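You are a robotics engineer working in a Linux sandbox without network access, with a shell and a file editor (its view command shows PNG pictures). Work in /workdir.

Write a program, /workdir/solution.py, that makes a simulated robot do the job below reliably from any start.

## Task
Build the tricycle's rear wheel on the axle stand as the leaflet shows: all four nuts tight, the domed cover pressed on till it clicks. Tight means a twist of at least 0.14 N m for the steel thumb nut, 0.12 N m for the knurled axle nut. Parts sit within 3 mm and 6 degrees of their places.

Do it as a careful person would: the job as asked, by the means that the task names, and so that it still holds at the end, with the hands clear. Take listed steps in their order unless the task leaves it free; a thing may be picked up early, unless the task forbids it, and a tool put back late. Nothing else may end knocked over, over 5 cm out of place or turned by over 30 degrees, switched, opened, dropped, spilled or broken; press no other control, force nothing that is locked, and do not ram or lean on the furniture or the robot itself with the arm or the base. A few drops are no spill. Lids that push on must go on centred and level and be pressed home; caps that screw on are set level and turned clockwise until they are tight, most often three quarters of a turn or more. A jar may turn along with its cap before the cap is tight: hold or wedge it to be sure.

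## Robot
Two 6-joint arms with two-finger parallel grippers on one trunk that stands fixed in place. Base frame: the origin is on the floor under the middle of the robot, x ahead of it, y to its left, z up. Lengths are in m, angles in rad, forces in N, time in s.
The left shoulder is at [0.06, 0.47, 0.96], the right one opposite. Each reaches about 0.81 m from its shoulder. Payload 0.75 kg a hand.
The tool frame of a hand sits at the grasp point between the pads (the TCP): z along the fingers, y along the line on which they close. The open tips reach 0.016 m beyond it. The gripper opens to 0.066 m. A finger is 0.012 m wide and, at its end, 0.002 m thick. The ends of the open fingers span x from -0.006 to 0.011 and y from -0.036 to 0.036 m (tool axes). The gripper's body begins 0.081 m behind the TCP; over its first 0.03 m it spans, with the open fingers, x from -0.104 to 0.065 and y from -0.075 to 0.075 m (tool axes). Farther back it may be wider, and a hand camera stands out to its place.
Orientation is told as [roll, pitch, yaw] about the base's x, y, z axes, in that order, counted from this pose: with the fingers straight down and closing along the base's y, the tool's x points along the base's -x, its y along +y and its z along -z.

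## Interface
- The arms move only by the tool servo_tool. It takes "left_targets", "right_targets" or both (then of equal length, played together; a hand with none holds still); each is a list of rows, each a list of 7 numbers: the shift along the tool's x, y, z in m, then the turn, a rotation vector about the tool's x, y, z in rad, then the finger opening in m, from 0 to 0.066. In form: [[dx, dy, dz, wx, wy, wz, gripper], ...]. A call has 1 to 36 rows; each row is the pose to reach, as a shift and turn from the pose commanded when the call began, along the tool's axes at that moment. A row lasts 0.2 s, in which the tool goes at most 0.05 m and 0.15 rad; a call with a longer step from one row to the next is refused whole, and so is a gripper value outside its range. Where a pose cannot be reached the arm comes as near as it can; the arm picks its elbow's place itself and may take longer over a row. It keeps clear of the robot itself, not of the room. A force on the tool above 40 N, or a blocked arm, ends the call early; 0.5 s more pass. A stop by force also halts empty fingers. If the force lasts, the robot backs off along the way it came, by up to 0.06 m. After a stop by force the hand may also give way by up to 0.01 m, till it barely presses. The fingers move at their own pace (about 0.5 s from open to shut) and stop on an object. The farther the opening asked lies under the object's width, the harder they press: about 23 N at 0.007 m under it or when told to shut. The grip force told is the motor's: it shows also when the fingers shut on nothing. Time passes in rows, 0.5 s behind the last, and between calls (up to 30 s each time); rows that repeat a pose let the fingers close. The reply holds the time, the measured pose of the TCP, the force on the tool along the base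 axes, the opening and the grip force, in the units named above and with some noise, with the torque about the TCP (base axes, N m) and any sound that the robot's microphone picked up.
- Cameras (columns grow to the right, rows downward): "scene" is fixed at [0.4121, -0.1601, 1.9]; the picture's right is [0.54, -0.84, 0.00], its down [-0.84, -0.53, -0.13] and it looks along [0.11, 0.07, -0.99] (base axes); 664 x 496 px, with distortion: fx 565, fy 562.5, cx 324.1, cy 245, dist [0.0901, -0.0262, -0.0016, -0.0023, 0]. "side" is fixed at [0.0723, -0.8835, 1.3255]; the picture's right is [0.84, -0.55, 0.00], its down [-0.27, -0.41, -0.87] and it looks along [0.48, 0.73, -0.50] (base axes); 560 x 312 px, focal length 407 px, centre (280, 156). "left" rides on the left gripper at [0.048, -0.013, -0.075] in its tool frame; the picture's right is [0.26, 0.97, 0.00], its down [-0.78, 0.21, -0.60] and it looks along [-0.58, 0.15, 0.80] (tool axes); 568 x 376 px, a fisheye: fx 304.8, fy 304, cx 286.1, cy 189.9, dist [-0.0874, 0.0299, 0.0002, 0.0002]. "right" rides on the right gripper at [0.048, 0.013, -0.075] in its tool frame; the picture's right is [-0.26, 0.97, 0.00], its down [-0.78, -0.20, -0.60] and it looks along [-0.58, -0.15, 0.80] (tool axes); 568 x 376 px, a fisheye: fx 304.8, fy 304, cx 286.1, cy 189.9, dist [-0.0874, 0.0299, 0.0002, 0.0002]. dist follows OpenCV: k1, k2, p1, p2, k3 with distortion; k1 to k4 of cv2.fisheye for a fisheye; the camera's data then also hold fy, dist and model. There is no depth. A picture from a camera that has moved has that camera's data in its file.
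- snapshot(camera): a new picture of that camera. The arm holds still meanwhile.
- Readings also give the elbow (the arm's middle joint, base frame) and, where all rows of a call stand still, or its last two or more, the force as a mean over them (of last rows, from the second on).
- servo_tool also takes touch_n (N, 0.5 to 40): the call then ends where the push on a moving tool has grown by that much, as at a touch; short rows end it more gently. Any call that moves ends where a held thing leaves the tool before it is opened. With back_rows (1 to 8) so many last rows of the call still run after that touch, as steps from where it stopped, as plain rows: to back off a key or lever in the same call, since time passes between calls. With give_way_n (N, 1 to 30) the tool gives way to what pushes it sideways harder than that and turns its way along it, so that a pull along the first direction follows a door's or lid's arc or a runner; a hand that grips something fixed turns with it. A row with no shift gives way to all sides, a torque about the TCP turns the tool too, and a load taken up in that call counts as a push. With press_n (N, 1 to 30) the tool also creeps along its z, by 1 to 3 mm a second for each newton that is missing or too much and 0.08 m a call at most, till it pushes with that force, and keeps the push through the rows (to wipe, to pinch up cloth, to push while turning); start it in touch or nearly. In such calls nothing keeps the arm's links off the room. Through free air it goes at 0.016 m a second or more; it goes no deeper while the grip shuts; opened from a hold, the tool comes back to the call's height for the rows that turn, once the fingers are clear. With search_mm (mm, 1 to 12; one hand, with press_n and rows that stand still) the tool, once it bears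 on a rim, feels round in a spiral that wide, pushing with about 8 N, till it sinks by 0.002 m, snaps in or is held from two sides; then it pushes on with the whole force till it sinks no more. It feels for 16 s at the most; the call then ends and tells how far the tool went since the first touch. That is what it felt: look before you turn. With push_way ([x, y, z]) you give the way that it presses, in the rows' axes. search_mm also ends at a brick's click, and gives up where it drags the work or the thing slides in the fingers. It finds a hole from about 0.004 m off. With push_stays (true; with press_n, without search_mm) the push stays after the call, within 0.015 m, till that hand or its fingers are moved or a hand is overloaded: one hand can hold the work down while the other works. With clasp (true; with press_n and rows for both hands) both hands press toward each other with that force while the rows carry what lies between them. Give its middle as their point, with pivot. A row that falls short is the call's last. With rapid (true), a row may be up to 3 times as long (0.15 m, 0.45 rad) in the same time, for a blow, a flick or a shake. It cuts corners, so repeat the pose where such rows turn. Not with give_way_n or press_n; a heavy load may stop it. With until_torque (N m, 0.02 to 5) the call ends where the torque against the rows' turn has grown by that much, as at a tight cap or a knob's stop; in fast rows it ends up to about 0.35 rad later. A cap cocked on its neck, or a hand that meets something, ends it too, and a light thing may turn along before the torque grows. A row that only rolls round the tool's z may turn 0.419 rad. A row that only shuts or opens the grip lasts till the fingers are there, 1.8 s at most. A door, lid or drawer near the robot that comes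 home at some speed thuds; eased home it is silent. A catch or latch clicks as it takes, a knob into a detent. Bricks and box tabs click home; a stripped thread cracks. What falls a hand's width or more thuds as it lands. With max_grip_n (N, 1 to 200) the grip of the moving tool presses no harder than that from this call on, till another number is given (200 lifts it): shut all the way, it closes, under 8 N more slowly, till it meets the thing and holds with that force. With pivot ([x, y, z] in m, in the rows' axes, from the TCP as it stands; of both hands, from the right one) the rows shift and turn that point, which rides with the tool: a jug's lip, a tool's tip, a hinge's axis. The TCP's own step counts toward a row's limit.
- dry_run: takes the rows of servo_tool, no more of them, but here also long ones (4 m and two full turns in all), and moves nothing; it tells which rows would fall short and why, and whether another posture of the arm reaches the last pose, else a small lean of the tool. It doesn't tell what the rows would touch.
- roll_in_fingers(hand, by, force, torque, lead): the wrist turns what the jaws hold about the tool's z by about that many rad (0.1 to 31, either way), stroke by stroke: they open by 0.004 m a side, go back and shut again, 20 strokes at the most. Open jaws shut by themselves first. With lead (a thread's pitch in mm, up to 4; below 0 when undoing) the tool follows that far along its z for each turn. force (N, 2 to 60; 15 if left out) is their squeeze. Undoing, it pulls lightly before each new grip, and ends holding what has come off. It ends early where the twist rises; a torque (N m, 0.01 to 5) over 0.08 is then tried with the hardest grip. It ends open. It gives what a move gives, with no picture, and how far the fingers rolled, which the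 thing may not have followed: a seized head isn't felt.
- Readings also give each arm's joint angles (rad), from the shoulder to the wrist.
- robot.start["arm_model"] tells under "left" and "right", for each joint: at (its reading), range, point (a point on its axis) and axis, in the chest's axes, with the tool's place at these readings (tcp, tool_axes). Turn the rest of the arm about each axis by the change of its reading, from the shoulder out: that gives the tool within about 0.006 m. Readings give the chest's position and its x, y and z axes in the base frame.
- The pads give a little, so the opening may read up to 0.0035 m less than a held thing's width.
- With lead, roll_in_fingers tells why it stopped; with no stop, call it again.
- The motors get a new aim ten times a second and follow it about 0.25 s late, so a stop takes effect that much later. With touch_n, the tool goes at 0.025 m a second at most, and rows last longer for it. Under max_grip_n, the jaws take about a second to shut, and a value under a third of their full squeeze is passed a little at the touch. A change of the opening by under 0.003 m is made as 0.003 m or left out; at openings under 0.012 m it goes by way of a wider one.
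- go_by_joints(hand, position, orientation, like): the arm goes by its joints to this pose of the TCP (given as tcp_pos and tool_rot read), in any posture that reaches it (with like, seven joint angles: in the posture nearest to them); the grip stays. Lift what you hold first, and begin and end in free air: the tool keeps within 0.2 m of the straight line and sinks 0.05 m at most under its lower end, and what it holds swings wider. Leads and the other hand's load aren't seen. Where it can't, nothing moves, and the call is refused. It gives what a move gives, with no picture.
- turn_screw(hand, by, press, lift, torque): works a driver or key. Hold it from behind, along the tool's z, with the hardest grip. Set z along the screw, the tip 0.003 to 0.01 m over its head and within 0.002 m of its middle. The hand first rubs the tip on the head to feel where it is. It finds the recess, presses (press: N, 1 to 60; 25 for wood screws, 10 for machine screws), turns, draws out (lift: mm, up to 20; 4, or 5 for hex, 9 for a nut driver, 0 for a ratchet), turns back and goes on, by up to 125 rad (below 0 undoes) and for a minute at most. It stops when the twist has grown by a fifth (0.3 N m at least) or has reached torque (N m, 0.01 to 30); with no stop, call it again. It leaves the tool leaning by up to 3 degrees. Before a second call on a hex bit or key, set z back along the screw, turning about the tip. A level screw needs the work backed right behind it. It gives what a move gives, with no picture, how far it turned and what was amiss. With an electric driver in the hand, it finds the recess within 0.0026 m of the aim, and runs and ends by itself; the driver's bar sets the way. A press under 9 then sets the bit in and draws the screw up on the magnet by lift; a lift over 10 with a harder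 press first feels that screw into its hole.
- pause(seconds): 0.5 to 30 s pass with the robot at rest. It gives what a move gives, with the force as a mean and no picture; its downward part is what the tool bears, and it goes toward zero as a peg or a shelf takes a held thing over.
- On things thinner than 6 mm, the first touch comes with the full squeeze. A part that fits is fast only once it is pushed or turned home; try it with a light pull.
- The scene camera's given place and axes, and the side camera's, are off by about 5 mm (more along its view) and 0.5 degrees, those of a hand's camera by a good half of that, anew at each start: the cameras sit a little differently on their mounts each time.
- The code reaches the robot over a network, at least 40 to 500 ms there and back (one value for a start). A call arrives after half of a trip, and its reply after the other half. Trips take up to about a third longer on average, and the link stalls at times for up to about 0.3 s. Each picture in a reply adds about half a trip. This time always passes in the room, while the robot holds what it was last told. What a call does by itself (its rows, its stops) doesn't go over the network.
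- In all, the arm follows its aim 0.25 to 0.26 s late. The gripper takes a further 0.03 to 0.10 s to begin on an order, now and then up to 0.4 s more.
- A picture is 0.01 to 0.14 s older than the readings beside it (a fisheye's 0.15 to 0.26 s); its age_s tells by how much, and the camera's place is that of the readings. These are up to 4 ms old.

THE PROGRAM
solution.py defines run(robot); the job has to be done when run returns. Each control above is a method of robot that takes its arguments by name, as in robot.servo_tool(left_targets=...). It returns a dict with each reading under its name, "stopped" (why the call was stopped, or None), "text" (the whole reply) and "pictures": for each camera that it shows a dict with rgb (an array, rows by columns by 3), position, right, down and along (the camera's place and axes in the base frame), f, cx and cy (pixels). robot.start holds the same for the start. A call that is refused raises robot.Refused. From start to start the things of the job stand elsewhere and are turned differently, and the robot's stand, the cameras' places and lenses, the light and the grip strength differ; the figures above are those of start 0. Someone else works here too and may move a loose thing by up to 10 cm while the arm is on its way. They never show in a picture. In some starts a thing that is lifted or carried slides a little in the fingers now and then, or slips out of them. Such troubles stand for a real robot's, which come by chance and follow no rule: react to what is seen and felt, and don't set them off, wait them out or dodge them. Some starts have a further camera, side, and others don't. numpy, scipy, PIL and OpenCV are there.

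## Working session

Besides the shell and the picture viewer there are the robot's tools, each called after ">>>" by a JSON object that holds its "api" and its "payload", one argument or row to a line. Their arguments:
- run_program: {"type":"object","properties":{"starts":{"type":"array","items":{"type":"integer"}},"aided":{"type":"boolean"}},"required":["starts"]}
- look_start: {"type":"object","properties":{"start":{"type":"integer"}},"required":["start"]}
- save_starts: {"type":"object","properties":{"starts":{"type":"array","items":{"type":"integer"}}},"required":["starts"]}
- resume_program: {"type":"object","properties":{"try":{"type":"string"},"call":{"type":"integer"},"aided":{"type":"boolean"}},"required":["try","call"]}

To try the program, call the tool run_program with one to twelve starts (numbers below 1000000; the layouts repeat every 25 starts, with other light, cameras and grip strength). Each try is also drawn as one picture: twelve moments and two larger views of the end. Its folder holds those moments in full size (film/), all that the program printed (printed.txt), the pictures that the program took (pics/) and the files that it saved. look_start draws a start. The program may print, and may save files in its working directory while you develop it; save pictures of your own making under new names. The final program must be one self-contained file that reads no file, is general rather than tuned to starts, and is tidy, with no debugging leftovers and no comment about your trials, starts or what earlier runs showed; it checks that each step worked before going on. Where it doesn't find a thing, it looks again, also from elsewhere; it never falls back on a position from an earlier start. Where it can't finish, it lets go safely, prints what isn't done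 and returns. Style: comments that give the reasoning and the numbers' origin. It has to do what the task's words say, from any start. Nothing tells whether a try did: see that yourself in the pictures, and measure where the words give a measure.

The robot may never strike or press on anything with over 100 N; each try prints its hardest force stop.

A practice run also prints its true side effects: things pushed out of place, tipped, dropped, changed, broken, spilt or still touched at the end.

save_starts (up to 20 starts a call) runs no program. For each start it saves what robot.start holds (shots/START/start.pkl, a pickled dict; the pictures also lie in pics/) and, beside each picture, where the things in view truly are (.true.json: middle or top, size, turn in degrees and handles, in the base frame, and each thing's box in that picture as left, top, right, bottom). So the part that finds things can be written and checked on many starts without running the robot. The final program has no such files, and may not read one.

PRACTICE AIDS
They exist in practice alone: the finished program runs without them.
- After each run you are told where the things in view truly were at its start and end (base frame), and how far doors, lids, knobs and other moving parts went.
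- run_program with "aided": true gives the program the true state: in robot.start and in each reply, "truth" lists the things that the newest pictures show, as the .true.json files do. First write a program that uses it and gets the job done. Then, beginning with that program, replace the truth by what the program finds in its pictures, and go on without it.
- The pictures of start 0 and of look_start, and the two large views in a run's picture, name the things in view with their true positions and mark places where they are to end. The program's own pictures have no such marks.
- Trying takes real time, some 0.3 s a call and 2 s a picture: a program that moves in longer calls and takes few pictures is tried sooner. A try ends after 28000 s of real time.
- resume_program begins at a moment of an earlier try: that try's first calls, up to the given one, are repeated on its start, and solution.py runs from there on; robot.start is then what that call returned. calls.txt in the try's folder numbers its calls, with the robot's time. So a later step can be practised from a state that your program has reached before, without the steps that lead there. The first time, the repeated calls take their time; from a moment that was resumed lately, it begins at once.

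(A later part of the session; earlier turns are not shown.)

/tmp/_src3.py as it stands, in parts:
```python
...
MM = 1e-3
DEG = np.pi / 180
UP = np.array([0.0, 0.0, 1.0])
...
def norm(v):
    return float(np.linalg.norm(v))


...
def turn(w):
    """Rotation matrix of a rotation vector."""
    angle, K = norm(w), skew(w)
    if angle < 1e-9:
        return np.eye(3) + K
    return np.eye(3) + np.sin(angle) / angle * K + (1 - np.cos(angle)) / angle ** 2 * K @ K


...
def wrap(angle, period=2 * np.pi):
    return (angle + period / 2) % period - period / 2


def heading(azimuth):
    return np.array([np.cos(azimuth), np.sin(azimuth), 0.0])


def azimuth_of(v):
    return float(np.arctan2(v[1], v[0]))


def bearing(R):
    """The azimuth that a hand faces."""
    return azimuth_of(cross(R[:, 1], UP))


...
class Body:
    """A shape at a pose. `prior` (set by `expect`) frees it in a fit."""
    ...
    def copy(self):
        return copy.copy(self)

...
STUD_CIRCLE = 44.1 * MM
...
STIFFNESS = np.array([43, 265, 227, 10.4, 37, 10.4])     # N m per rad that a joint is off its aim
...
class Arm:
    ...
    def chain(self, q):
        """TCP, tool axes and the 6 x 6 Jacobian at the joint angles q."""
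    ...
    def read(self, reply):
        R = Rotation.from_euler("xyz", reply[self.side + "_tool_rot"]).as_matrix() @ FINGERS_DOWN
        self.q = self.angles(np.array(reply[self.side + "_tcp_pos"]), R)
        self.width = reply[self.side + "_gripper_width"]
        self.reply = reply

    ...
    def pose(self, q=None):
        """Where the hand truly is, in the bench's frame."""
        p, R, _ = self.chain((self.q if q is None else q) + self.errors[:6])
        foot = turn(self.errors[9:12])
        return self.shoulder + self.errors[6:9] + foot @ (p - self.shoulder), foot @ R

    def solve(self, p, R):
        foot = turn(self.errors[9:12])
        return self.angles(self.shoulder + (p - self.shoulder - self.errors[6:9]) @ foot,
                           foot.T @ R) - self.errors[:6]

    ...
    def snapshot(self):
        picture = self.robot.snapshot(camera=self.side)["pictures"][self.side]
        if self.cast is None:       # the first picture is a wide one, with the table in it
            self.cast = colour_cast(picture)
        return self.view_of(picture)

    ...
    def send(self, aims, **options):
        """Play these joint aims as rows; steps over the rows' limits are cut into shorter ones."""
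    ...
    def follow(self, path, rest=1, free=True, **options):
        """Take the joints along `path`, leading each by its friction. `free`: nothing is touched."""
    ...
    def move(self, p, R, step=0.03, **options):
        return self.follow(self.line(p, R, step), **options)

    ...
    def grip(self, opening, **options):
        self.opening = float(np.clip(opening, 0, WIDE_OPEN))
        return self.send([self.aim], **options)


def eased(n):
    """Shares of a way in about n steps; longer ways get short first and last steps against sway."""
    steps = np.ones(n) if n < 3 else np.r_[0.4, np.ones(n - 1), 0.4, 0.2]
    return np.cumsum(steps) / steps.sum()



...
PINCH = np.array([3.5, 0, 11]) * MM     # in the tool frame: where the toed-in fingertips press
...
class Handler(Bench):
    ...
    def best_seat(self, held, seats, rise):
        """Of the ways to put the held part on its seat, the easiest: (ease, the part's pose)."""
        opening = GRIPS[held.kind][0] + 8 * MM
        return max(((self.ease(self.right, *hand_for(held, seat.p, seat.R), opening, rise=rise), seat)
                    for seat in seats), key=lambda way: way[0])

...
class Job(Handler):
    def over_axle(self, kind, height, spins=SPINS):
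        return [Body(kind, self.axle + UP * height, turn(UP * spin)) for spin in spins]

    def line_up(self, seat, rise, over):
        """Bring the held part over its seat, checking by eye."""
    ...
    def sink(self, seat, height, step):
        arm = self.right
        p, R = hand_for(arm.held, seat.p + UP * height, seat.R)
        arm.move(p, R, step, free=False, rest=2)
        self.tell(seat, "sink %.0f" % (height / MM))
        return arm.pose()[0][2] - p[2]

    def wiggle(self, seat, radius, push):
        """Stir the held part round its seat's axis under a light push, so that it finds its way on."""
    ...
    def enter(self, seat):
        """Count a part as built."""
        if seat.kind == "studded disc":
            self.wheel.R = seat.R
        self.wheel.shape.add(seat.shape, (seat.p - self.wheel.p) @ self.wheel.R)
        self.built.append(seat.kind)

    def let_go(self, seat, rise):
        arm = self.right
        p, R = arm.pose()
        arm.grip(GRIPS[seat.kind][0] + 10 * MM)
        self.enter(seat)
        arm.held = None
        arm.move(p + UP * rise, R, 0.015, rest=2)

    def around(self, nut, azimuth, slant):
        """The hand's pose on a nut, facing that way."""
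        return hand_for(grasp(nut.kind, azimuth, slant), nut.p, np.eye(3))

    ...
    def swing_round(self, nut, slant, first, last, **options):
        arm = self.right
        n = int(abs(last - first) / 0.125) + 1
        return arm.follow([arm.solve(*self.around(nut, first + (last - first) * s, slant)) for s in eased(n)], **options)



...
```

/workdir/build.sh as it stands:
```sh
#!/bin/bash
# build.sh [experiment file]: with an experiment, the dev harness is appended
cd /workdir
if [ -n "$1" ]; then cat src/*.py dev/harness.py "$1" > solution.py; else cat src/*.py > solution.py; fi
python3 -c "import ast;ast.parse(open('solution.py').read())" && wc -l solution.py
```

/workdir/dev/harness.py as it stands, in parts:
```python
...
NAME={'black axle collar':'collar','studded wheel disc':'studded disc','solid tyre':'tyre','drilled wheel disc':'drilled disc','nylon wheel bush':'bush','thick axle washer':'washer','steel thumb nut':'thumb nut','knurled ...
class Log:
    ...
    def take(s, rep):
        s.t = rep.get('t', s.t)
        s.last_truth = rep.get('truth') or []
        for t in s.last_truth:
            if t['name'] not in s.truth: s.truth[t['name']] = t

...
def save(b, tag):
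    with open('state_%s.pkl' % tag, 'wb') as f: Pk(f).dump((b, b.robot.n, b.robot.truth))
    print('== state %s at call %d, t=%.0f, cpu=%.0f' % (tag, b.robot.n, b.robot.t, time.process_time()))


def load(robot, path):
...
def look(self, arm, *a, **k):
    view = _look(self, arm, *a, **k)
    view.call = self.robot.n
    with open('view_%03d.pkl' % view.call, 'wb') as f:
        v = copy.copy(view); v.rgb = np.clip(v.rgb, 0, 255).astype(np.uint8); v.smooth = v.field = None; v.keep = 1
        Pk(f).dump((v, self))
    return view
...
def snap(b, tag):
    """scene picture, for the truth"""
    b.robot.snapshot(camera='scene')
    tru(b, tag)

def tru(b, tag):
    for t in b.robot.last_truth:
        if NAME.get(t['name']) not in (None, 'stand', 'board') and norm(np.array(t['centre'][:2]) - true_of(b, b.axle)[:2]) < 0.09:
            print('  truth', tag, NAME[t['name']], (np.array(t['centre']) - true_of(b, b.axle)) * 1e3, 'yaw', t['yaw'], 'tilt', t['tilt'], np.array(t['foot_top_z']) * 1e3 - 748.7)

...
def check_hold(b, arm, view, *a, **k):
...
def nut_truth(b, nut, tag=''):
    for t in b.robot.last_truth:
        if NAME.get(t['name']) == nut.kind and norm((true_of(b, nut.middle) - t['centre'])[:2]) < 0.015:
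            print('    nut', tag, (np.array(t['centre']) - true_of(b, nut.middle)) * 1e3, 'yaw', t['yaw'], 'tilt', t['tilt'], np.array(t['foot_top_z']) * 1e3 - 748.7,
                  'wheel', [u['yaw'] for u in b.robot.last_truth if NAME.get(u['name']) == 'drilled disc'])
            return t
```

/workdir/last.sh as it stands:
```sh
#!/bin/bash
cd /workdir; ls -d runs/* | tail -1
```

View /workdir/tmp/p.png

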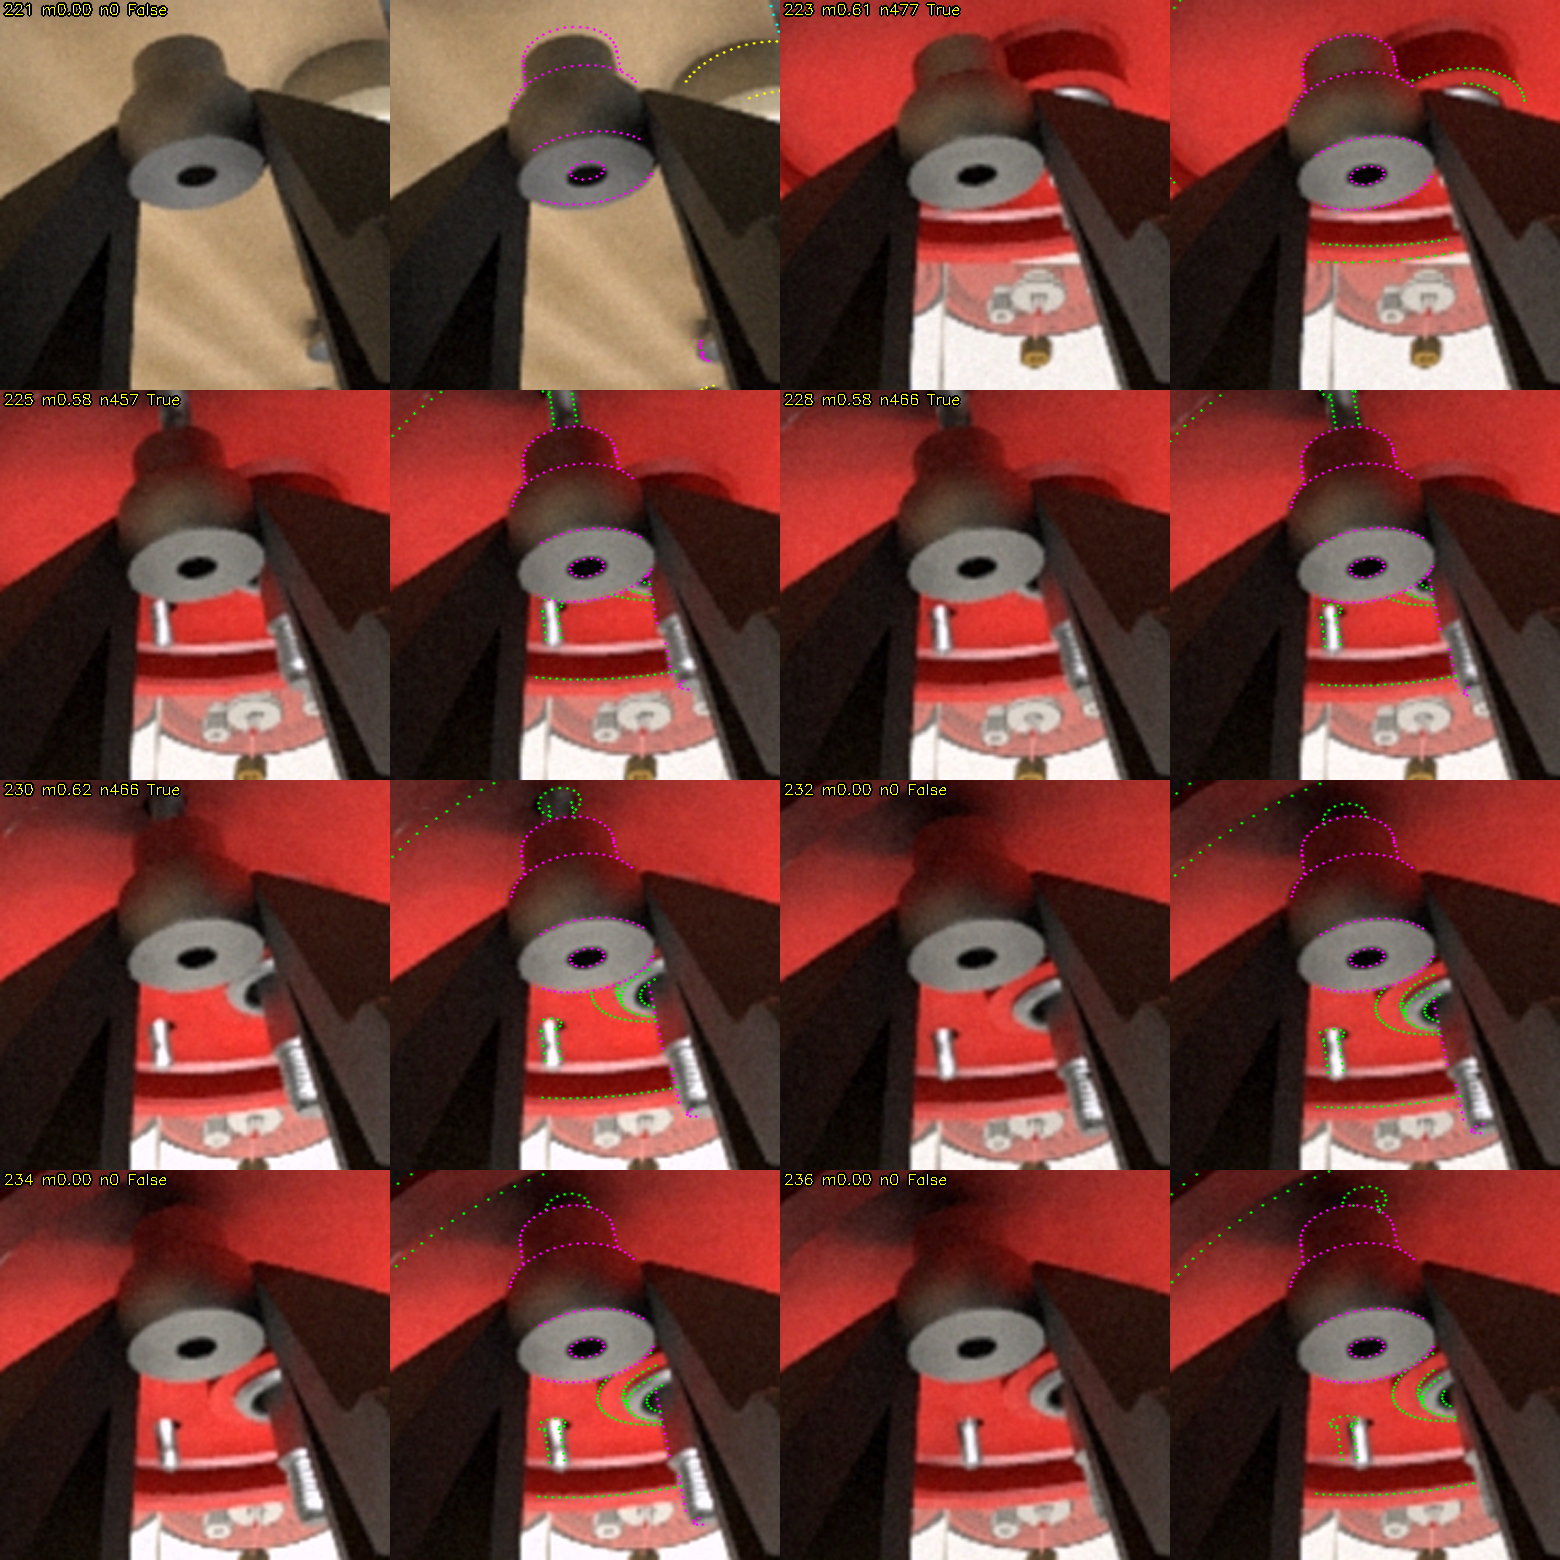

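```bash
cd /workdir; cat > exp/e9.py <<'EOF'

def go(robot):
    b = load(robot, '/workdir/runs/021_start0/state_tn_on.pkl')
    arm = b.right
    nut = b.seat.copy(); nut.p = nut.p + UP * 4 * MM
    slant = 30 * DEG; first, last = 78 * DEG, -12 * DEG
    now = bearing(arm.pose()[1])
    arm.held = None
    def rep(tag):
        r = arm.reply; p, R = arm.pose(); a = bearing(R)
        F = turn(UP * 33 * DEG)
        print(' [%d] %s az %.0f' % (robot.n, tag, a / DEG), (p - b.around(nut, a, slant)[0]) @ F / MM, 'F', np.array(r['right_ft_force']) @ F, 'T', np.array(r['right_torque']) @ F * 100, 'w %.1f' % (arm.width / MM))
    for k in range(14):
        b.swing_round(nut, slant, now, last, free=False); rep('turned')
        robot.snapshot(camera='right'); t = nut_truth(b, b.seat)
        if t: nut.p[2] = b.axle[2] + t['foot_top_z'][1] - 0.020 - 0.7487 - 1 * MM
        arm.grip(30 * MM)
        b.swing_round(nut, slant, last, first); rep('back')
        arm.grip(0); now = first
    b.nut = nut
    save(b, 'tn_run')
EOF
./build.sh exp/e9.py
```

```text
1725 solution.py
```

>>> {"api": "resume_program", "payload": {
  "try": "021_start0",
  "call": 236,
  "aided": true
}}

```text
start 0: the program ran to its end; ended at 560 s after 70 calls; force stops 0; side effects: wheel nut is still touched; picture: runs/022_start0/film.png
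truly, at the start (base frame, m): black axle collar middle [0.509, 0.331, 0.746], turned 153.0 degrees; studded wheel disc middle [0.706, -0.311, 0.765], turned 179.0 degrees; solid tyre middle [0.671, 0.221, 0.76], turned -178.0 degrees; drilled wheel disc middle [0.532, -0.495, 0.756], turned -87.0 degrees; nylon wheel bush middle [0.531, 0.243, 0.758], turned -22.0 degrees; thick axle washer middle [0.49, 0.13, 0.759], turned -90.0 degrees; steel thumb nut middle [0.476, -0.13, 0.759], turned -173.0 degrees; steel thumb nut middle [0.473, -0.091, 0.759], turned -1.0 degrees; steel thumb nut middle [0.536, -0.304, 0.759], turned 66.0 degrees; knurled axle nut middle [0.479, 0.049, 0.755], turned 79.0 degrees; domed axle cover middle [0.452, -0.031, 0.759], turned 21.0 degrees
truly, at the end (base frame, m): studded wheel disc middle [0.641, -0.1, 0.801], turned 135.0 degrees; solid tyre middle [0.641, -0.1, 0.799], turned 111.0 degrees; drilled wheel disc middle [0.641, -0.1, 0.807], turned 15.0 degrees; nylon wheel bush middle [0.532, 0.244, 0.758], turned -22.0 degrees; thick axle washer middle [0.491, 0.131, 0.759], turned -90.0 degrees; steel thumb nut middle [0.477, -0.129, 0.759], turned -173.0 degrees; steel thumb nut middle [0.61, -0.131, 0.814], turned 175.0 degrees; steel thumb nut middle [0.537, -0.303, 0.759], turned 66.0 degrees; knurled axle nut middle [0.48, 0.05, 0.755], turned 79.0 degrees; domed axle cover middle [0.453, -0.03, 0.759], turned 21.0 degrees; axle stand middle [0.64, -0.1, 0.795], turned -90.0 degrees; wheel board middle [0.601, -0.099, 0.752], turned -90.0 degrees; wheel leaflet middle [0.926, -0.171, 0.873], turned -93.0 degrees
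```

```bash
cd /workdir; d=$(./last.sh); echo $d; head -70 $d/out.txt | sed 's/  */ /g'
```

```text
runs/022_start0
 [237] turned az -13 [ 1.1 -0.9 2.2] F [-13.9 -1.4 2.3] T [ 9.5 -7.4 5. ] w 18.7
 nut [ 1.8 -0. 5. ] yaw -90.0 tilt 0 [58.3 78.3] wheel [16.0]
 [240] back az 78 [1.4 2. 0.4] F [-9.2 1.2 0.7] T [-2.2 -3.4 -5. ] w 29.5
 [242] turned az -12 [1.1 4. 1.1] F [-8.1 -0.8 -1. ] T [ 8.4 -5.4 5. ] w 18.7
 nut [-3.2 5. 5. ] yaw -180.0 tilt 1 [58.3 78.3] wheel [7.0]
 [245] back az 78 [0.5 0.6 0.6] F [-8.3 1.8 1.4] T [ -5.8 0.2 -10. ] w 29.8
 [247] turned az -12 [-0.2 1.1 0.1] F [-10.5 -1.9 -0.3] T [-1. -5.3 11. ] w 18.7
 nut [0.8 1. 5. ] yaw 92.0 tilt 1 [57.3 78.3] wheel [13.0]
 [250] back az 78 [-0.6 0.2 1. ] F [-8.2 1.1 1.1] T [-2.8 -0.6 -5. ] w 29.5
 [252] turned az -12 [0.5 0.3 1.3] F [-13.6 -1.7 0.9] T [ 8.9 -4.6 6. ] w 18.7
 nut [1.8 1. 4. ] yaw 2.0 tilt 0 [57.3 77.3] wheel [14.0]
 [255] back az 78 [ 1.8 -1.3 0.2] F [-8.8 0.7 0.7] T [-6.3 -4.2 -6. ] w 29.5
 [257] turned az -12 [-0.4 3.3 0.6] F [-9.2 0. 0.4] T [ 4.5 -4.1 7. ] w 18.7
 nut [-2.2 3. 4. ] yaw -88.0 tilt 0 [57.3 77.3] wheel [8.0]
 [260] back az 78 [ 0.3 -0.3 1.4] F [-8.5 1.8 0.6] T [-3.3 -1.4 -4. ] w 29.5
 [262] turned az -12 [-1.2 2.9 0.8] F [-6.5 -1.4 0.9] T [-2.7 -7.8 12. ] w 18.7
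 nut [-1.2 2. 4. ] yaw -179.0 tilt 0 [57.3 77.3] wheel [10.0]
 [265] back az 78 [-1.8 0.5 0.2] F [-8.9 2.5 1. ] T [ 6.2 -5.2 -8. ] w 29.5
 [267] turned az -12 [-0.8 2.5 -0.3] F [-7.7 -1.6 0.1] T [ 5.4 -8.3 8. ] w 18.7
 nut [0.8 2. 4. ] yaw 91.0 tilt 0 [57.3 77.3] wheel [11.0]
 [270] back az 78 [ 0.3 0.8 -0.5] F [-8.7 1. 1. ] T [-1.9 -4.7 -6. ] w 29.5
 [272] turned az -12 [ 0.5 2.5 -0.4] F [-10.7 -1.4 0.5] T [ 0.3 -5. 8. ] w 18.7
 nut [-0.2 3. 3. ] yaw 2.0 tilt 0 [56.3 76.3] wheel [9.0]
 [275] back az 78 [-0.4 0.5 -0. ] F [-8.2 0.4 1.5] T [-3.6 3.6 -6. ] w 29.5
 [277] turned az -12 [-0. 2. 0.1] F [-10. -1.7 -0.2] T [ 1.8 -8.3 9. ] w 18.7
 nut [0.8 2. 3. ] yaw -88.0 tilt 0 [56.3 76.3] wheel [11.0]
 [280] back az 78 [-0.9 -0.1 -0.7] F [-8.4 1. 0.6] T [-3.9 1.3 -5. ] w 29.5
 [282] turned az -12 [ 0.5 -1.1 -0.8] F [-10.3 -1.4 1.4] T [ 3.9 -1.3 8. ] w 18.7
 nut [ 2.8 -1. 3. ] yaw -178.0 tilt 0 [56.3 76.3] wheel [15.0]
 [285] back az 78 [ 1.3 0.6 -3.9] F [-8.4 0.7 1.5] T [-0.5 -0.8 -7. ] w 29.5
 [287] turned az -12 [-0.6 5.3 -2.6] F [ 0.5 -0.5 -4. ] T [3.8 9.5 3. ] w 18.7
 nut [-4.2 5. 4. ] yaw 92.0 tilt 1 [57.3 77.3] wheel [4.0]
 [290] back az 78 [-1.3 -0.8 0.7] F [-8.6 0.8 1.3] T [-3.9 -2.3 -7. ] w 29.5
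 [292] turned az -12 [-0.2 -2.4 0.5] F [-14.2 -1.8 2.3] T [ 4.5 -4.1 7. ] w 18.7
 nut [ 3.8 -2. 3. ] yaw 1.0 tilt 1 [56.3 76.3] wheel [18.0]
 [295] back az 78 [-0.6 -0.2 -0.7] F [-8. 1.1 0.3] T [-1.6 -2.5 -3. ] w 29.5
 [297] turned az -12 [ 0. 2.2 -0.3] F [-9.2 -1.7 0.3] T [10.9 -7.1 6. ] w 18.7
 nut [-1.2 3. 3. ] yaw -91.0 tilt 0 [55.3 76.3] wheel [10.0]
 [300] back az 78 [0.1 0.8 0.3] F [-8.8 1.4 0.8] T [-3.6 -3.6 -8. ] w 29.8
 [302] turned az -12 [0. 0. 0.1] F [-8.4 -1.4 0.9] T [-3.6 -0. 5. ] w 18.7
 nut [0.8 1. 2. ] yaw 178.0 tilt 0 [55.3 75.3] wheel [13.0]
 [305] back az 78 [ 0.7 -0.4 0.3] F [-8.6 1.8 1. ] T [-5. -0.3 -6. ] w 29.8
== state tn_run at call 306, t=560, cpu=1
end: calls 306 t=560 cpu=1
```

```bash
cd /workdir; cat > exp/e9.py <<'EOF'

def go(robot):
    b = load(robot, '/workdir/runs/022_start0/state_tn_run.pkl')
    arm = b.right
    nut = b.nut
    slant = 30 * DEG; first, last = 78 * DEG, -12 * DEG
    def rep(tag):
        r = arm.reply; p, R = arm.pose(); a = bearing(R)
        F = turn(UP * 33 * DEG)
        d = (p - b.around(nut, a, slant)[0]) @ F / MM
        print(' [%d] %s az %.0f' % (robot.n, tag, a / DEG), d, 'F', np.array(r['right_ft_force']) @ F, 'T', np.array(r['right_torque']) @ F * 100, 'w %.1f' % (arm.width / MM))
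        return d
    for k in range(14):
        save(b, 'k%d' % k)
        b.swing_round(nut, slant, first, last, free=False); d = rep('turned')
        robot.snapshot(camera='right'); t = nut_truth(b, b.seat)
        if t: nut.p[2] = b.axle[2] + t['foot_top_z'][1] - 0.020 - 0.7487 - 1 * MM
        if norm(d) > 8: break
        arm.grip(30 * MM)
        b.swing_round(nut, slant, last, first)
        arm.grip(0)
    for i in range(3):
        arm.read(robot.pause(seconds=1)); rep('pause'); print(arm.reply['text'][:600]) if i == 0 else 0
    snap(b, 'end')
    save(b, 'tn_run')
EOF
./build.sh exp/e9.py
```

```text
1729 solution.py
```

>>> {"api": "resume_program", "payload": {
  "try": "022_start0",
  "call": 306,
  "aided": true
}}

```text
start 0: the program ran to its end; ended at 673 s after 56 calls; force stops 0; side effects: wheel nut is still touched; picture: runs/023_start0/film.png
truly, at the start (base frame, m): black axle collar middle [0.509, 0.331, 0.746], turned 153.0 degrees; studded wheel disc middle [0.706, -0.311, 0.765], turned 179.0 degrees; solid tyre middle [0.671, 0.221, 0.76], turned -178.0 degrees; drilled wheel disc middle [0.532, -0.495, 0.756], turned -87.0 degrees; nylon wheel bush middle [0.531, 0.243, 0.758], turned -22.0 degrees; thick axle washer middle [0.49, 0.13, 0.759], turned -90.0 degrees; steel thumb nut middle [0.476, -0.13, 0.759], turned -173.0 degrees; steel thumb nut middle [0.473, -0.091, 0.759], turned -1.0 degrees; steel thumb nut middle [0.536, -0.304, 0.759], turned 66.0 degrees; knurled axle nut middle [0.479, 0.049, 0.755], turned 79.0 degrees; domed axle cover middle [0.452, -0.031, 0.759], turned 21.0 degrees
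truly, at the end (base frame, m): studded wheel disc middle [0.642, -0.1, 0.801], turned 109.0 degrees; solid tyre middle [0.642, -0.101, 0.799], turned 83.0 degrees; drilled wheel disc middle [0.642, -0.1, 0.807], turned -12.0 degrees; nylon wheel bush middle [0.532, 0.244, 0.758], turned -22.0 degrees; thick axle washer middle [0.491, 0.131, 0.759], turned -90.0 degrees; steel thumb nut middle [0.477, -0.129, 0.759], turned -173.0 degrees; steel thumb nut middle [0.6, -0.114, 0.812], turned -87.0 degrees; steel thumb nut middle [0.537, -0.303, 0.759], turned 66.0 degrees; knurled axle nut middle [0.48, 0.05, 0.755], turned 79.0 degrees; domed axle cover middle [0.453, -0.03, 0.759], turned 21.0 degrees; axle stand middle [0.641, -0.1, 0.795], turned -90.0 degrees; wheel board middle [0.601, -0.099, 0.752], turned -90.0 degrees; wheel leaflet middle [0.926, -0.171, 0.873], turned -93.0 degrees
```

```bash
cd /workdir; d=$(./last.sh); echo $d; head -70 $d/out.txt | sed 's/  */ /g'
```

```text
runs/023_start0
== state k0 at call 306, t=560, cpu=0
 [307] turned az -12 [-0.7 4.5 0.3] F [-3.4 0.1 0. ] T [-0.4 12.2 0. ] w 18.7
 nut [-3.2 4. 2. ] yaw 86.0 tilt 0 [55.3 75.3] wheel [7.0]
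== state k1 at call 311, t=570, cpu=1
 [312] turned az -12 [-0.7 0.4 0.1] F [-11.5 -1. 2.8] T [ 6.8 -11.6 7. ] w 18.7
 nut [ 0.8 -0. 2. ] yaw -3.0 tilt 0 [55.3 75.3] wheel [13.0]
== state k2 at call 316, t=581, cpu=1
 [317] turned az -12 [-0.4 3.5 -1. ] F [-10. -1.8 1.1] T [10. -2.9 7. ] w 18.7
 nut [-2.2 3. 2. ] yaw -92.0 tilt 0 [55.3 75.3] wheel [7.0]
== state k3 at call 321, t=591, cpu=1
 [322] turned az -12 [-0.3 -1.6 0.2] F [-10. -2. 1.6] T [ 5.7 -9.6 1. ] w 18.7
 nut [ 2.8 -2. 1. ] yaw 177.0 tilt 0 [54.3 74.3] wheel [16.0]
== state k4 at call 326, t=601, cpu=1
 [327] turned az -12 [-0.1 4.2 -0.3] F [-5.8 -1.2 -2.1] T [ 0.7 -13.6 10. ] w 18.7
 nut [-3.2 5. 1. ] yaw 88.0 tilt 0 [54.3 74.3] wheel [5.0]
== state k5 at call 331, t=612, cpu=1
 [332] turned az -12 [-0.6 2. -0.2] F [-12.9 -1.5 1.7] T [ 0.3 -5. 4. ] w 18.7
 nut [0.8 1. 1. ] yaw -1.0 tilt 0 [54.3 74.3] wheel [12.0]
== state k6 at call 336, t=622, cpu=1
 [337] turned az -12 [-0.5 1.7 0.6] F [-8.1 -0.7 0.7] T [5.2 2.6 6. ] w 18.7
 nut [-1.2 2. 1. ] yaw -92.0 tilt 0 [54.3 74.3] wheel [10.0]
== state k7 at call 341, t=632, cpu=1
 [342] turned az -12 [-1. 0.8 -0.4] F [-8.4 -1.6 0.6] T [ 3.1 -4.4 3. ] w 18.7
 nut [ 1.8 -0. 1. ] yaw 177.0 tilt 0 [54.3 74.3] wheel [13.0]
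== state k8 at call 346, t=643, cpu=1
 [347] turned az -12 [0.1 1.4 1.4] F [-9.4 -1.1 1.4] T [4.4 3.1 7. ] w 18.7
 nut [-0.2 2. -0. ] yaw 87.0 tilt 0 [53.3 73.3] wheel [10.0]
== state k9 at call 351, t=653, cpu=1
 [352] turned az -12 [ 0.2 2.2 -0.7] F [-9.3 -0.4 -0.1] T [-1.3 -3.9 5. ] w 18.7
 nut [-0.2 2. -0. ] yaw -3.0 tilt 0 [53.3 73.3] wheel [9.0]
== state k10 at call 356, t=664, cpu=1
 [357] turned az -10 [ 0.9 18.6 1. ] F [-7.2 1.8 0.3] T [10.6 -5.7 23. ] w 18.7
 [359] pause az -10 [ 0.8 18.3 1. ] F [-6.3 0.8 1.2] T [ 7.3 -3.5 16. ] w 18.7
t: 669.4
left_tcp_pos: [0.2526, 0.3267, 0.9751]
left_tool_rot: [0.026, -0.091, -0.3]
left_ft_force: [0.0, -0.7, -0.2]
left_mean force: [0.03, -0.12, -0.08]
left_torque: [-0.02, 0.0, -0.01]
left_gripper_width: 0.0331
left_gripper_force: 0.2
left_joint angles: [0.688, -0.401, 0.0, 2.262, -0.063, 1.21, 0.407]
left_elbow: [0.0119, 0.51, 1.259]
right_tcp_pos: [0.599, -0.1134, 0.8277]
right_tool_rot: [-0.037, -0.531, -0.142]
right_ft_force: [-5.7, -2.7, 1.2]
right_mean force: [-5.89, -2.74, 0.14]
right_torque: [0.08, 0.01, 0.16]
right_gripper_width: 0.0187
right_gripper_force: 23.4
right_joint angle
 [360] pause az -10 [ 0.8 18.1 0.9] F [-6.3 1.6 1. ] T [ 1.4 -3.3 14. ] w 18.7
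 [361] pause az -10 [ 0.7 18.1 0.6] F [-5.8 1.5 0.9] T [ 0.9 -4.1 12. ] w 18.7
 truth end studded disc [ 2. 0. 52.3] yaw 109.0 tilt 1 [35.3 69.3]
 truth end tyre [ 2. -1. 50.3] yaw 83.0 tilt 1 [38.3 62.3]
 truth end drilled disc [ 2. 0. 58.3] yaw -12.0 tilt 1 [49.3 67.3]
 truth end thumb nut [-40. -14. 63.3] yaw -87.0 tilt 1 [53.3 74.3]
== state tn_run at call 362, t=673, cpu=1
end: calls 362 t=673 cpu=1
```

```bash
cd /workdir; cat > exp/e10.py <<'EOF'

def go(robot):
    b = load(robot, '/workdir/runs/023_start0/state_tn_run.pkl')
    arm = b.right
    nut = b.nut
    slant = 30 * DEG; first, last = 78 * DEG, -12 * DEG
    F = turn(UP * 33 * DEG)
    def rep(tag):
        r = arm.reply; p, R = arm.pose(); a = bearing(R)
        d = (p - b.around(nut, a, slant)[0]) @ F / MM
        robot.snapshot(camera='right')
        T = robot.last_truth
        n = [t['yaw'] for t in T if NAME.get(t['name']) == 'thumb nut' and t['centre'][2] > 0.79]; w = [t['yaw'] for t in T if NAME.get(t['name']) == 'drilled disc']
        print(' [%d] %s az %.1f' % (robot.n, tag, a / DEG), d, 'F', np.array(r.get('right_mean force', r['right_ft_force'])) @ F, 'T', np.array(r['right_torque']) @ F * 100, 'w %.1f' % (arm.width / MM), 'nut', n, 'wheel', w, 'aim-q', (arm.aim - arm.q) * 1e3)
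    q0 = arm.aim.copy()
    for d in range(10, 101, 10):
        p, R, J = arm.chain(arm.q)
        f = -F[:, 1] * d * 0.1
        arm.send([q0 + J[:3].T @ f / STIFFNESS] * 4); rep('push %.0f N' % (d * 0.1))
    arm.send([q0] * 4); rep('relax')
    snap(b, 'end')
EOF
./build.sh exp/e10.py
```

```text
1725 solution.py
```

>>> {"api": "resume_program", "payload": {
  "try": "023_start0",
  "call": 362,
  "aided": true
}}

```text
start 0: the program ran to its end; ended at 694 s after 23 calls; force stops 0; side effects: wheel nut is still touched; picture: runs/024_start0/film.png
truly, at the start (base frame, m): black axle collar middle [0.509, 0.331, 0.746], turned 153.0 degrees; studded wheel disc middle [0.706, -0.311, 0.765], turned 179.0 degrees; solid tyre middle [0.671, 0.221, 0.76], turned -178.0 degrees; drilled wheel disc middle [0.532, -0.495, 0.756], turned -87.0 degrees; nylon wheel bush middle [0.531, 0.243, 0.758], turned -22.0 degrees; thick axle washer middle [0.49, 0.13, 0.759], turned -90.0 degrees; steel thumb nut middle [0.476, -0.13, 0.759], turned -173.0 degrees; steel thumb nut middle [0.473, -0.091, 0.759], turned -1.0 degrees; steel thumb nut middle [0.536, -0.304, 0.759], turned 66.0 degrees; knurled axle nut middle [0.479, 0.049, 0.755], turned 79.0 degrees; domed axle cover middle [0.452, -0.031, 0.759], turned 21.0 degrees
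truly, at the end (base frame, m): studded wheel disc middle [0.641, -0.126, 0.801], turned 171.0 degrees; solid tyre middle [0.642, -0.127, 0.799], turned 147.0 degrees; drilled wheel disc middle [0.642, -0.126, 0.807], turned 50.0 degrees; nylon wheel bush middle [0.532, 0.243, 0.758], turned -22.0 degrees; thick axle washer middle [0.491, 0.13, 0.759], turned -90.0 degrees; steel thumb nut middle [0.477, -0.13, 0.759], turned -173.0 degrees; steel thumb nut middle [0.634, -0.17, 0.812], turned -33.0 degrees; steel thumb nut middle [0.537, -0.304, 0.759], turned 66.0 degrees; knurled axle nut middle [0.48, 0.049, 0.755], turned 79.0 degrees; domed axle cover middle [0.453, -0.031, 0.759], turned 21.0 degrees; axle stand middle [0.641, -0.127, 0.795], turned -88.0 degrees; wheel board middle [0.601, -0.1, 0.752], turned -90.0 degrees; wheel leaflet middle [0.926, -0.171, 0.873], turned -93.0 degrees
```

```bash
cd /workdir; d=$(./last.sh); echo $d; head -70 $d/out.txt | sed 's/  */ /g'
```

```text
runs/024_start0
 [364] push 1 N az -10.4 [ 0.8 17.3 0.2] F [0.1 5.1 1.4] T [17.4 6.6 14. ] w 18.7 nut [-86.0] wheel [-11.0] aim-q [-38.3 -12.1 16.4 -28.4 -8.5 8. ]
 [366] push 2 N az -10.4 [ 0.6 15.7 0.7] F [-3.3 4.7 -0.3] T [21.9 -1.1 22. ] w 18.7 nut [-85.0] wheel [-9.0] aim-q [-53.3 -12.2 16.5 -33.7 -9.2 7.6]
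 [368] push 3 N az -10.5 [ 0.6 13.1 0.8] F [-5.1 6. -0.2] T [25.3 -3.3 24. ] w 18.7 nut [-83.0] wheel [-5.0] aim-q [-65. -12.6 17.4 -44.4 -8.3 10.4]
 [370] push 4 N az -12.0 [ 2.5 -9.9 1.9] F [ 4.2 5.6 -2.5] T [17.2 -2.8 11. ] w 18.7 nut [-57.0] wheel [25.0] aim-q [-49.4 -13.9 16.7 -34.6 2.9 4.5]
 [372] push 5 N az -12.0 [ 2.8 -10.5 1.9] F [-3.6 6.2 -2.8] T [ 34.3 -18.7 18. ] w 18.7 nut [-56.0] wheel [26.0] aim-q [-64.9 -17. 21.9 -44.4 0.6 5.8]
 [374] push 6 N az -11.7 [ 2.9 -11.9 1.9] F [ 0.2 8.1 -3.4] T [33.1 -9.6 19. ] w 18.7 nut [-54.0] wheel [28.0] aim-q [-80.1 -16.6 18.7 -47.8 5.2 6.1]
 [376] push 7 N az -11.5 [ 3.2 -13.7 1.2] F [ 8.1 9.9 -2.4] T [ 36.5 -11.8 20. ] w 19.0 nut [-52.0] wheel [31.0] aim-q [-95.1 -15.8 10.7 -45.8 15.6 3.5]
 [378] push 8 N az -12.4 [ 2.8 -26.9 1.5] F [ 7.4 10.2 -3.1] T [ 32.9 -15.4 18. ] w 19.2 nut [-40.0] wheel [43.0] aim-q [-92.5 -16.2 9.9 -47.2 18.3 2.4]
 [380] push 9 N az -13.9 [ 0.6 -44.9 2.3] F [ 0.1 8.5 -3.1] T [ 37.1 -14.5 15. ] w 19.0 nut [-31.0] wheel [53.0] aim-q [-83.6 -17.5 13.2 -48.8 8.6 3.6]
 [382] push 10 N az -13.9 [ 0.1 -46.7 2.5] F [ 1.5 9.7 -3.8] T [ 34.6 -16.5 11. ] w 18.7 nut [-31.0] wheel [53.0] aim-q [-96.7 -15.8 8.8 -57.1 10.5 3.6]
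 [384] relax az -15.8 [ -2.2 -45.5 1.3] F [-3.2 -8.3 4.2] T [-24.8 -12.5 -13. ] w 18.7 nut [-33.0] wheel [50.0] aim-q [ 64.4 -13.4 16. 21.1 -18.8 -3.5]
 truth end studded disc [ 1. -26. 52.3] yaw 171.0 tilt 0 [36.3 68.3]
 truth end tyre [ 2. -27. 50.3] yaw 147.0 tilt 0 [39.3 61.3]
 truth end drilled disc [ 2. -26. 58.3] yaw 50.0 tilt 0 [50.3 66.3]
 truth end thumb nut [ -6. -70. 63.3] yaw -33.0 tilt 0 [53.3 73.3]
end: calls 385 t=693 cpu=1
```

```bash
cd /workdir; cat > exp/e11.py <<'EOF'

def go(robot):
    b = load(robot, '/workdir/runs/023_start0/state_tn_run.pkl')
    arm = b.right
    nut = b.nut
    slant = 30 * DEG
    F = turn(UP * 33 * DEG)
    def rep(tag):
        r = arm.reply; p, R = arm.pose(); a = bearing(R)
        d = (p - b.around(nut, a, slant)[0]) @ F / MM
        robot.snapshot(camera='right')
        T = robot.last_truth
        n = [t['yaw'] for t in T if NAME.get(t['name']) == 'thumb nut' and t['centre'][2] > 0.79]; w = [t['yaw'] for t in T if NAME.get(t['name']) == 'drilled disc']
        print(' [%d] %s az %.1f' % (robot.n, tag, a / DEG), d, 'F', np.array(r.get('right_mean force', r['right_ft_force'])) @ F, 'T', np.array(r['right_torque']) @ F * 100, 'w %.1f' % (arm.width / MM), 'nut', n, 'wheel', w, 'aim-q', (arm.aim - arm.q) * 1e3)
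    near = azimuth_of(arm.shoulder - b.axle)
    def at(theta): return Body('thumb nut', np.r_[(b.axle + STUD_CIRCLE * heading(near + theta))[:2], nut.p[2]])
    def theta():
        p, R = arm.pose(); return wrap(azimuth_of(p + R @ PINCH - b.axle) - near)
    for ut in (0.15, 0.2, None):
        th = theta(); az = bearing(arm.pose()[1]); print('theta', th / DEG)
        nut.p = at(th).p
        arm.move(*b.around(nut, az, slant), free=False); rep('relaxed')
        arm.grip(30 * MM)
        n = 12
        arm.follow([arm.solve(*b.around(at(th + (0.25 - th) * s), az + (65 * DEG - az) * s, slant)) for s in eased(n)])
        nut.p = at(0.15).p
        arm.move(*b.around(nut, 65 * DEG, slant)); rep('caged back')
        arm.grip(0); rep('gripped')
        b.swing_round(nut, slant, 65 * DEG, 0 * DEG, free=False, **({'until_torque': ut} if ut else {})); rep('turned')
    th = theta(); az = bearing(arm.pose()[1]); nut.p = at(th).p
    arm.move(*b.around(nut, az, slant), free=False); rep('relaxed')
    arm.grip(26 * MM)
    arm.follow([arm.solve(*b.around(at(th + (-62 * DEG - th) * s), az + (10 * DEG - az) * s, slant + 10 * DEG * s)) for s in eased(12)])
    nut.p = at(-62 * DEG).p; rep('pushed round')
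    b.wheel.R = turn(UP * (near - 60 * DEG))
    b.enter(Body('thumb nut', at(-60 * DEG).p + UP * 1 * MM))
    arm.move(arm.pose()[0] + UP * 0.05, arm.pose()[1], rest=2)
    v = b.look(arm); print(v.placed, v.match, wrap(azimuth_of(b.wheel.R[:, 0]) - near) / DEG)
    snap(b, 'end')
    save(b, 'tn1')
    for kind, H, entry in (('bush', 57.7, 92.8), ('washer', 75.7, 92.8)):
        seats = b.over_axle(kind, H * MM); rise = (entry - H) * MM
        b.take(kind, seats, rise + 14 * MM)
        ease, seat = b.best_seat(arm.held, seats, rise + 14 * MM)
        print('ease', ease); assert ease > 0
        b.line_up(seat, rise, rise + 14 * MM)
        for h in [rise - 9 * MM] + [x * MM for x in (14, 4, -3) if x * MM < rise - 12 * MM]:
            lag = b.sink(seat, h, 0.004)
            if lag > 5 * MM:
                lag = b.wiggle(seat, 1.5 * MM, 6 * MM)
        b.check_hold(arm, b.look(arm)); tru(b, 'held')
        b.let_go(seat, 0.05)
        b.look(arm)
        snap(b, 'end')
        save(b, kind)
EOF
./build.sh exp/e11.py
```

```text
1759 solution.py
```

>>> {"api": "resume_program", "payload": {
  "try": "023_start0",
  "call": 362,
  "aided": true
}}

```text
start 0: the program ran to its end; ended at 963 s after 186 calls; force stops 0; side effects: none; picture: runs/025_start0/film.png
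truly, at the start (base frame, m): black axle collar middle [0.509, 0.331, 0.746], turned 153.0 degrees; studded wheel disc middle [0.706, -0.311, 0.765], turned 179.0 degrees; solid tyre middle [0.671, 0.221, 0.76], turned -178.0 degrees; drilled wheel disc middle [0.532, -0.495, 0.756], turned -87.0 degrees; nylon wheel bush middle [0.531, 0.243, 0.758], turned -22.0 degrees; thick axle washer middle [0.49, 0.13, 0.759], turned -90.0 degrees; steel thumb nut middle [0.476, -0.13, 0.759], turned -173.0 degrees; steel thumb nut middle [0.473, -0.091, 0.759], turned -1.0 degrees; steel thumb nut middle [0.536, -0.304, 0.759], turned 66.0 degrees; knurled axle nut middle [0.479, 0.049, 0.755], turned 79.0 degrees; domed axle cover middle [0.452, -0.031, 0.759], turned 21.0 degrees
truly, at the end (base frame, m): studded wheel disc middle [0.641, -0.099, 0.801], turned 71.0 degrees; solid tyre middle [0.641, -0.1, 0.799], turned 44.0 degrees; drilled wheel disc middle [0.641, -0.1, 0.807], turned -50.0 degrees; nylon wheel bush middle [0.66, -0.301, 0.758], turned 42.0 degrees; thick axle washer middle [0.491, 0.131, 0.759], turned -90.0 degrees; steel thumb nut middle [0.477, -0.129, 0.759], turned -173.0 degrees; steel thumb nut middle [0.6, -0.085, 0.812], turned -131.0 degrees; steel thumb nut middle [0.537, -0.303, 0.759], turned 66.0 degrees; knurled axle nut middle [0.48, 0.05, 0.755], turned 79.0 degrees; domed axle cover middle [0.453, -0.03, 0.759], turned 21.0 degrees; axle stand middle [0.642, -0.1, 0.795], turned -90.0 degrees; wheel board middle [0.601, -0.099, 0.752], turned -90.0 degrees; wheel leaflet middle [0.926, -0.171, 0.873], turned -93.0 degrees; yellow duster middle [0.818, -0.674, 0.76], its own corners [[0.876, -0.642, 0.741], [0.915, -0.72,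 0.741], [0.822, -0.648, 0.787], [0.76, -0.6, 0.741]], 21% lying open
! crashed <run_path>.Trouble: the bush could not be picked up
```

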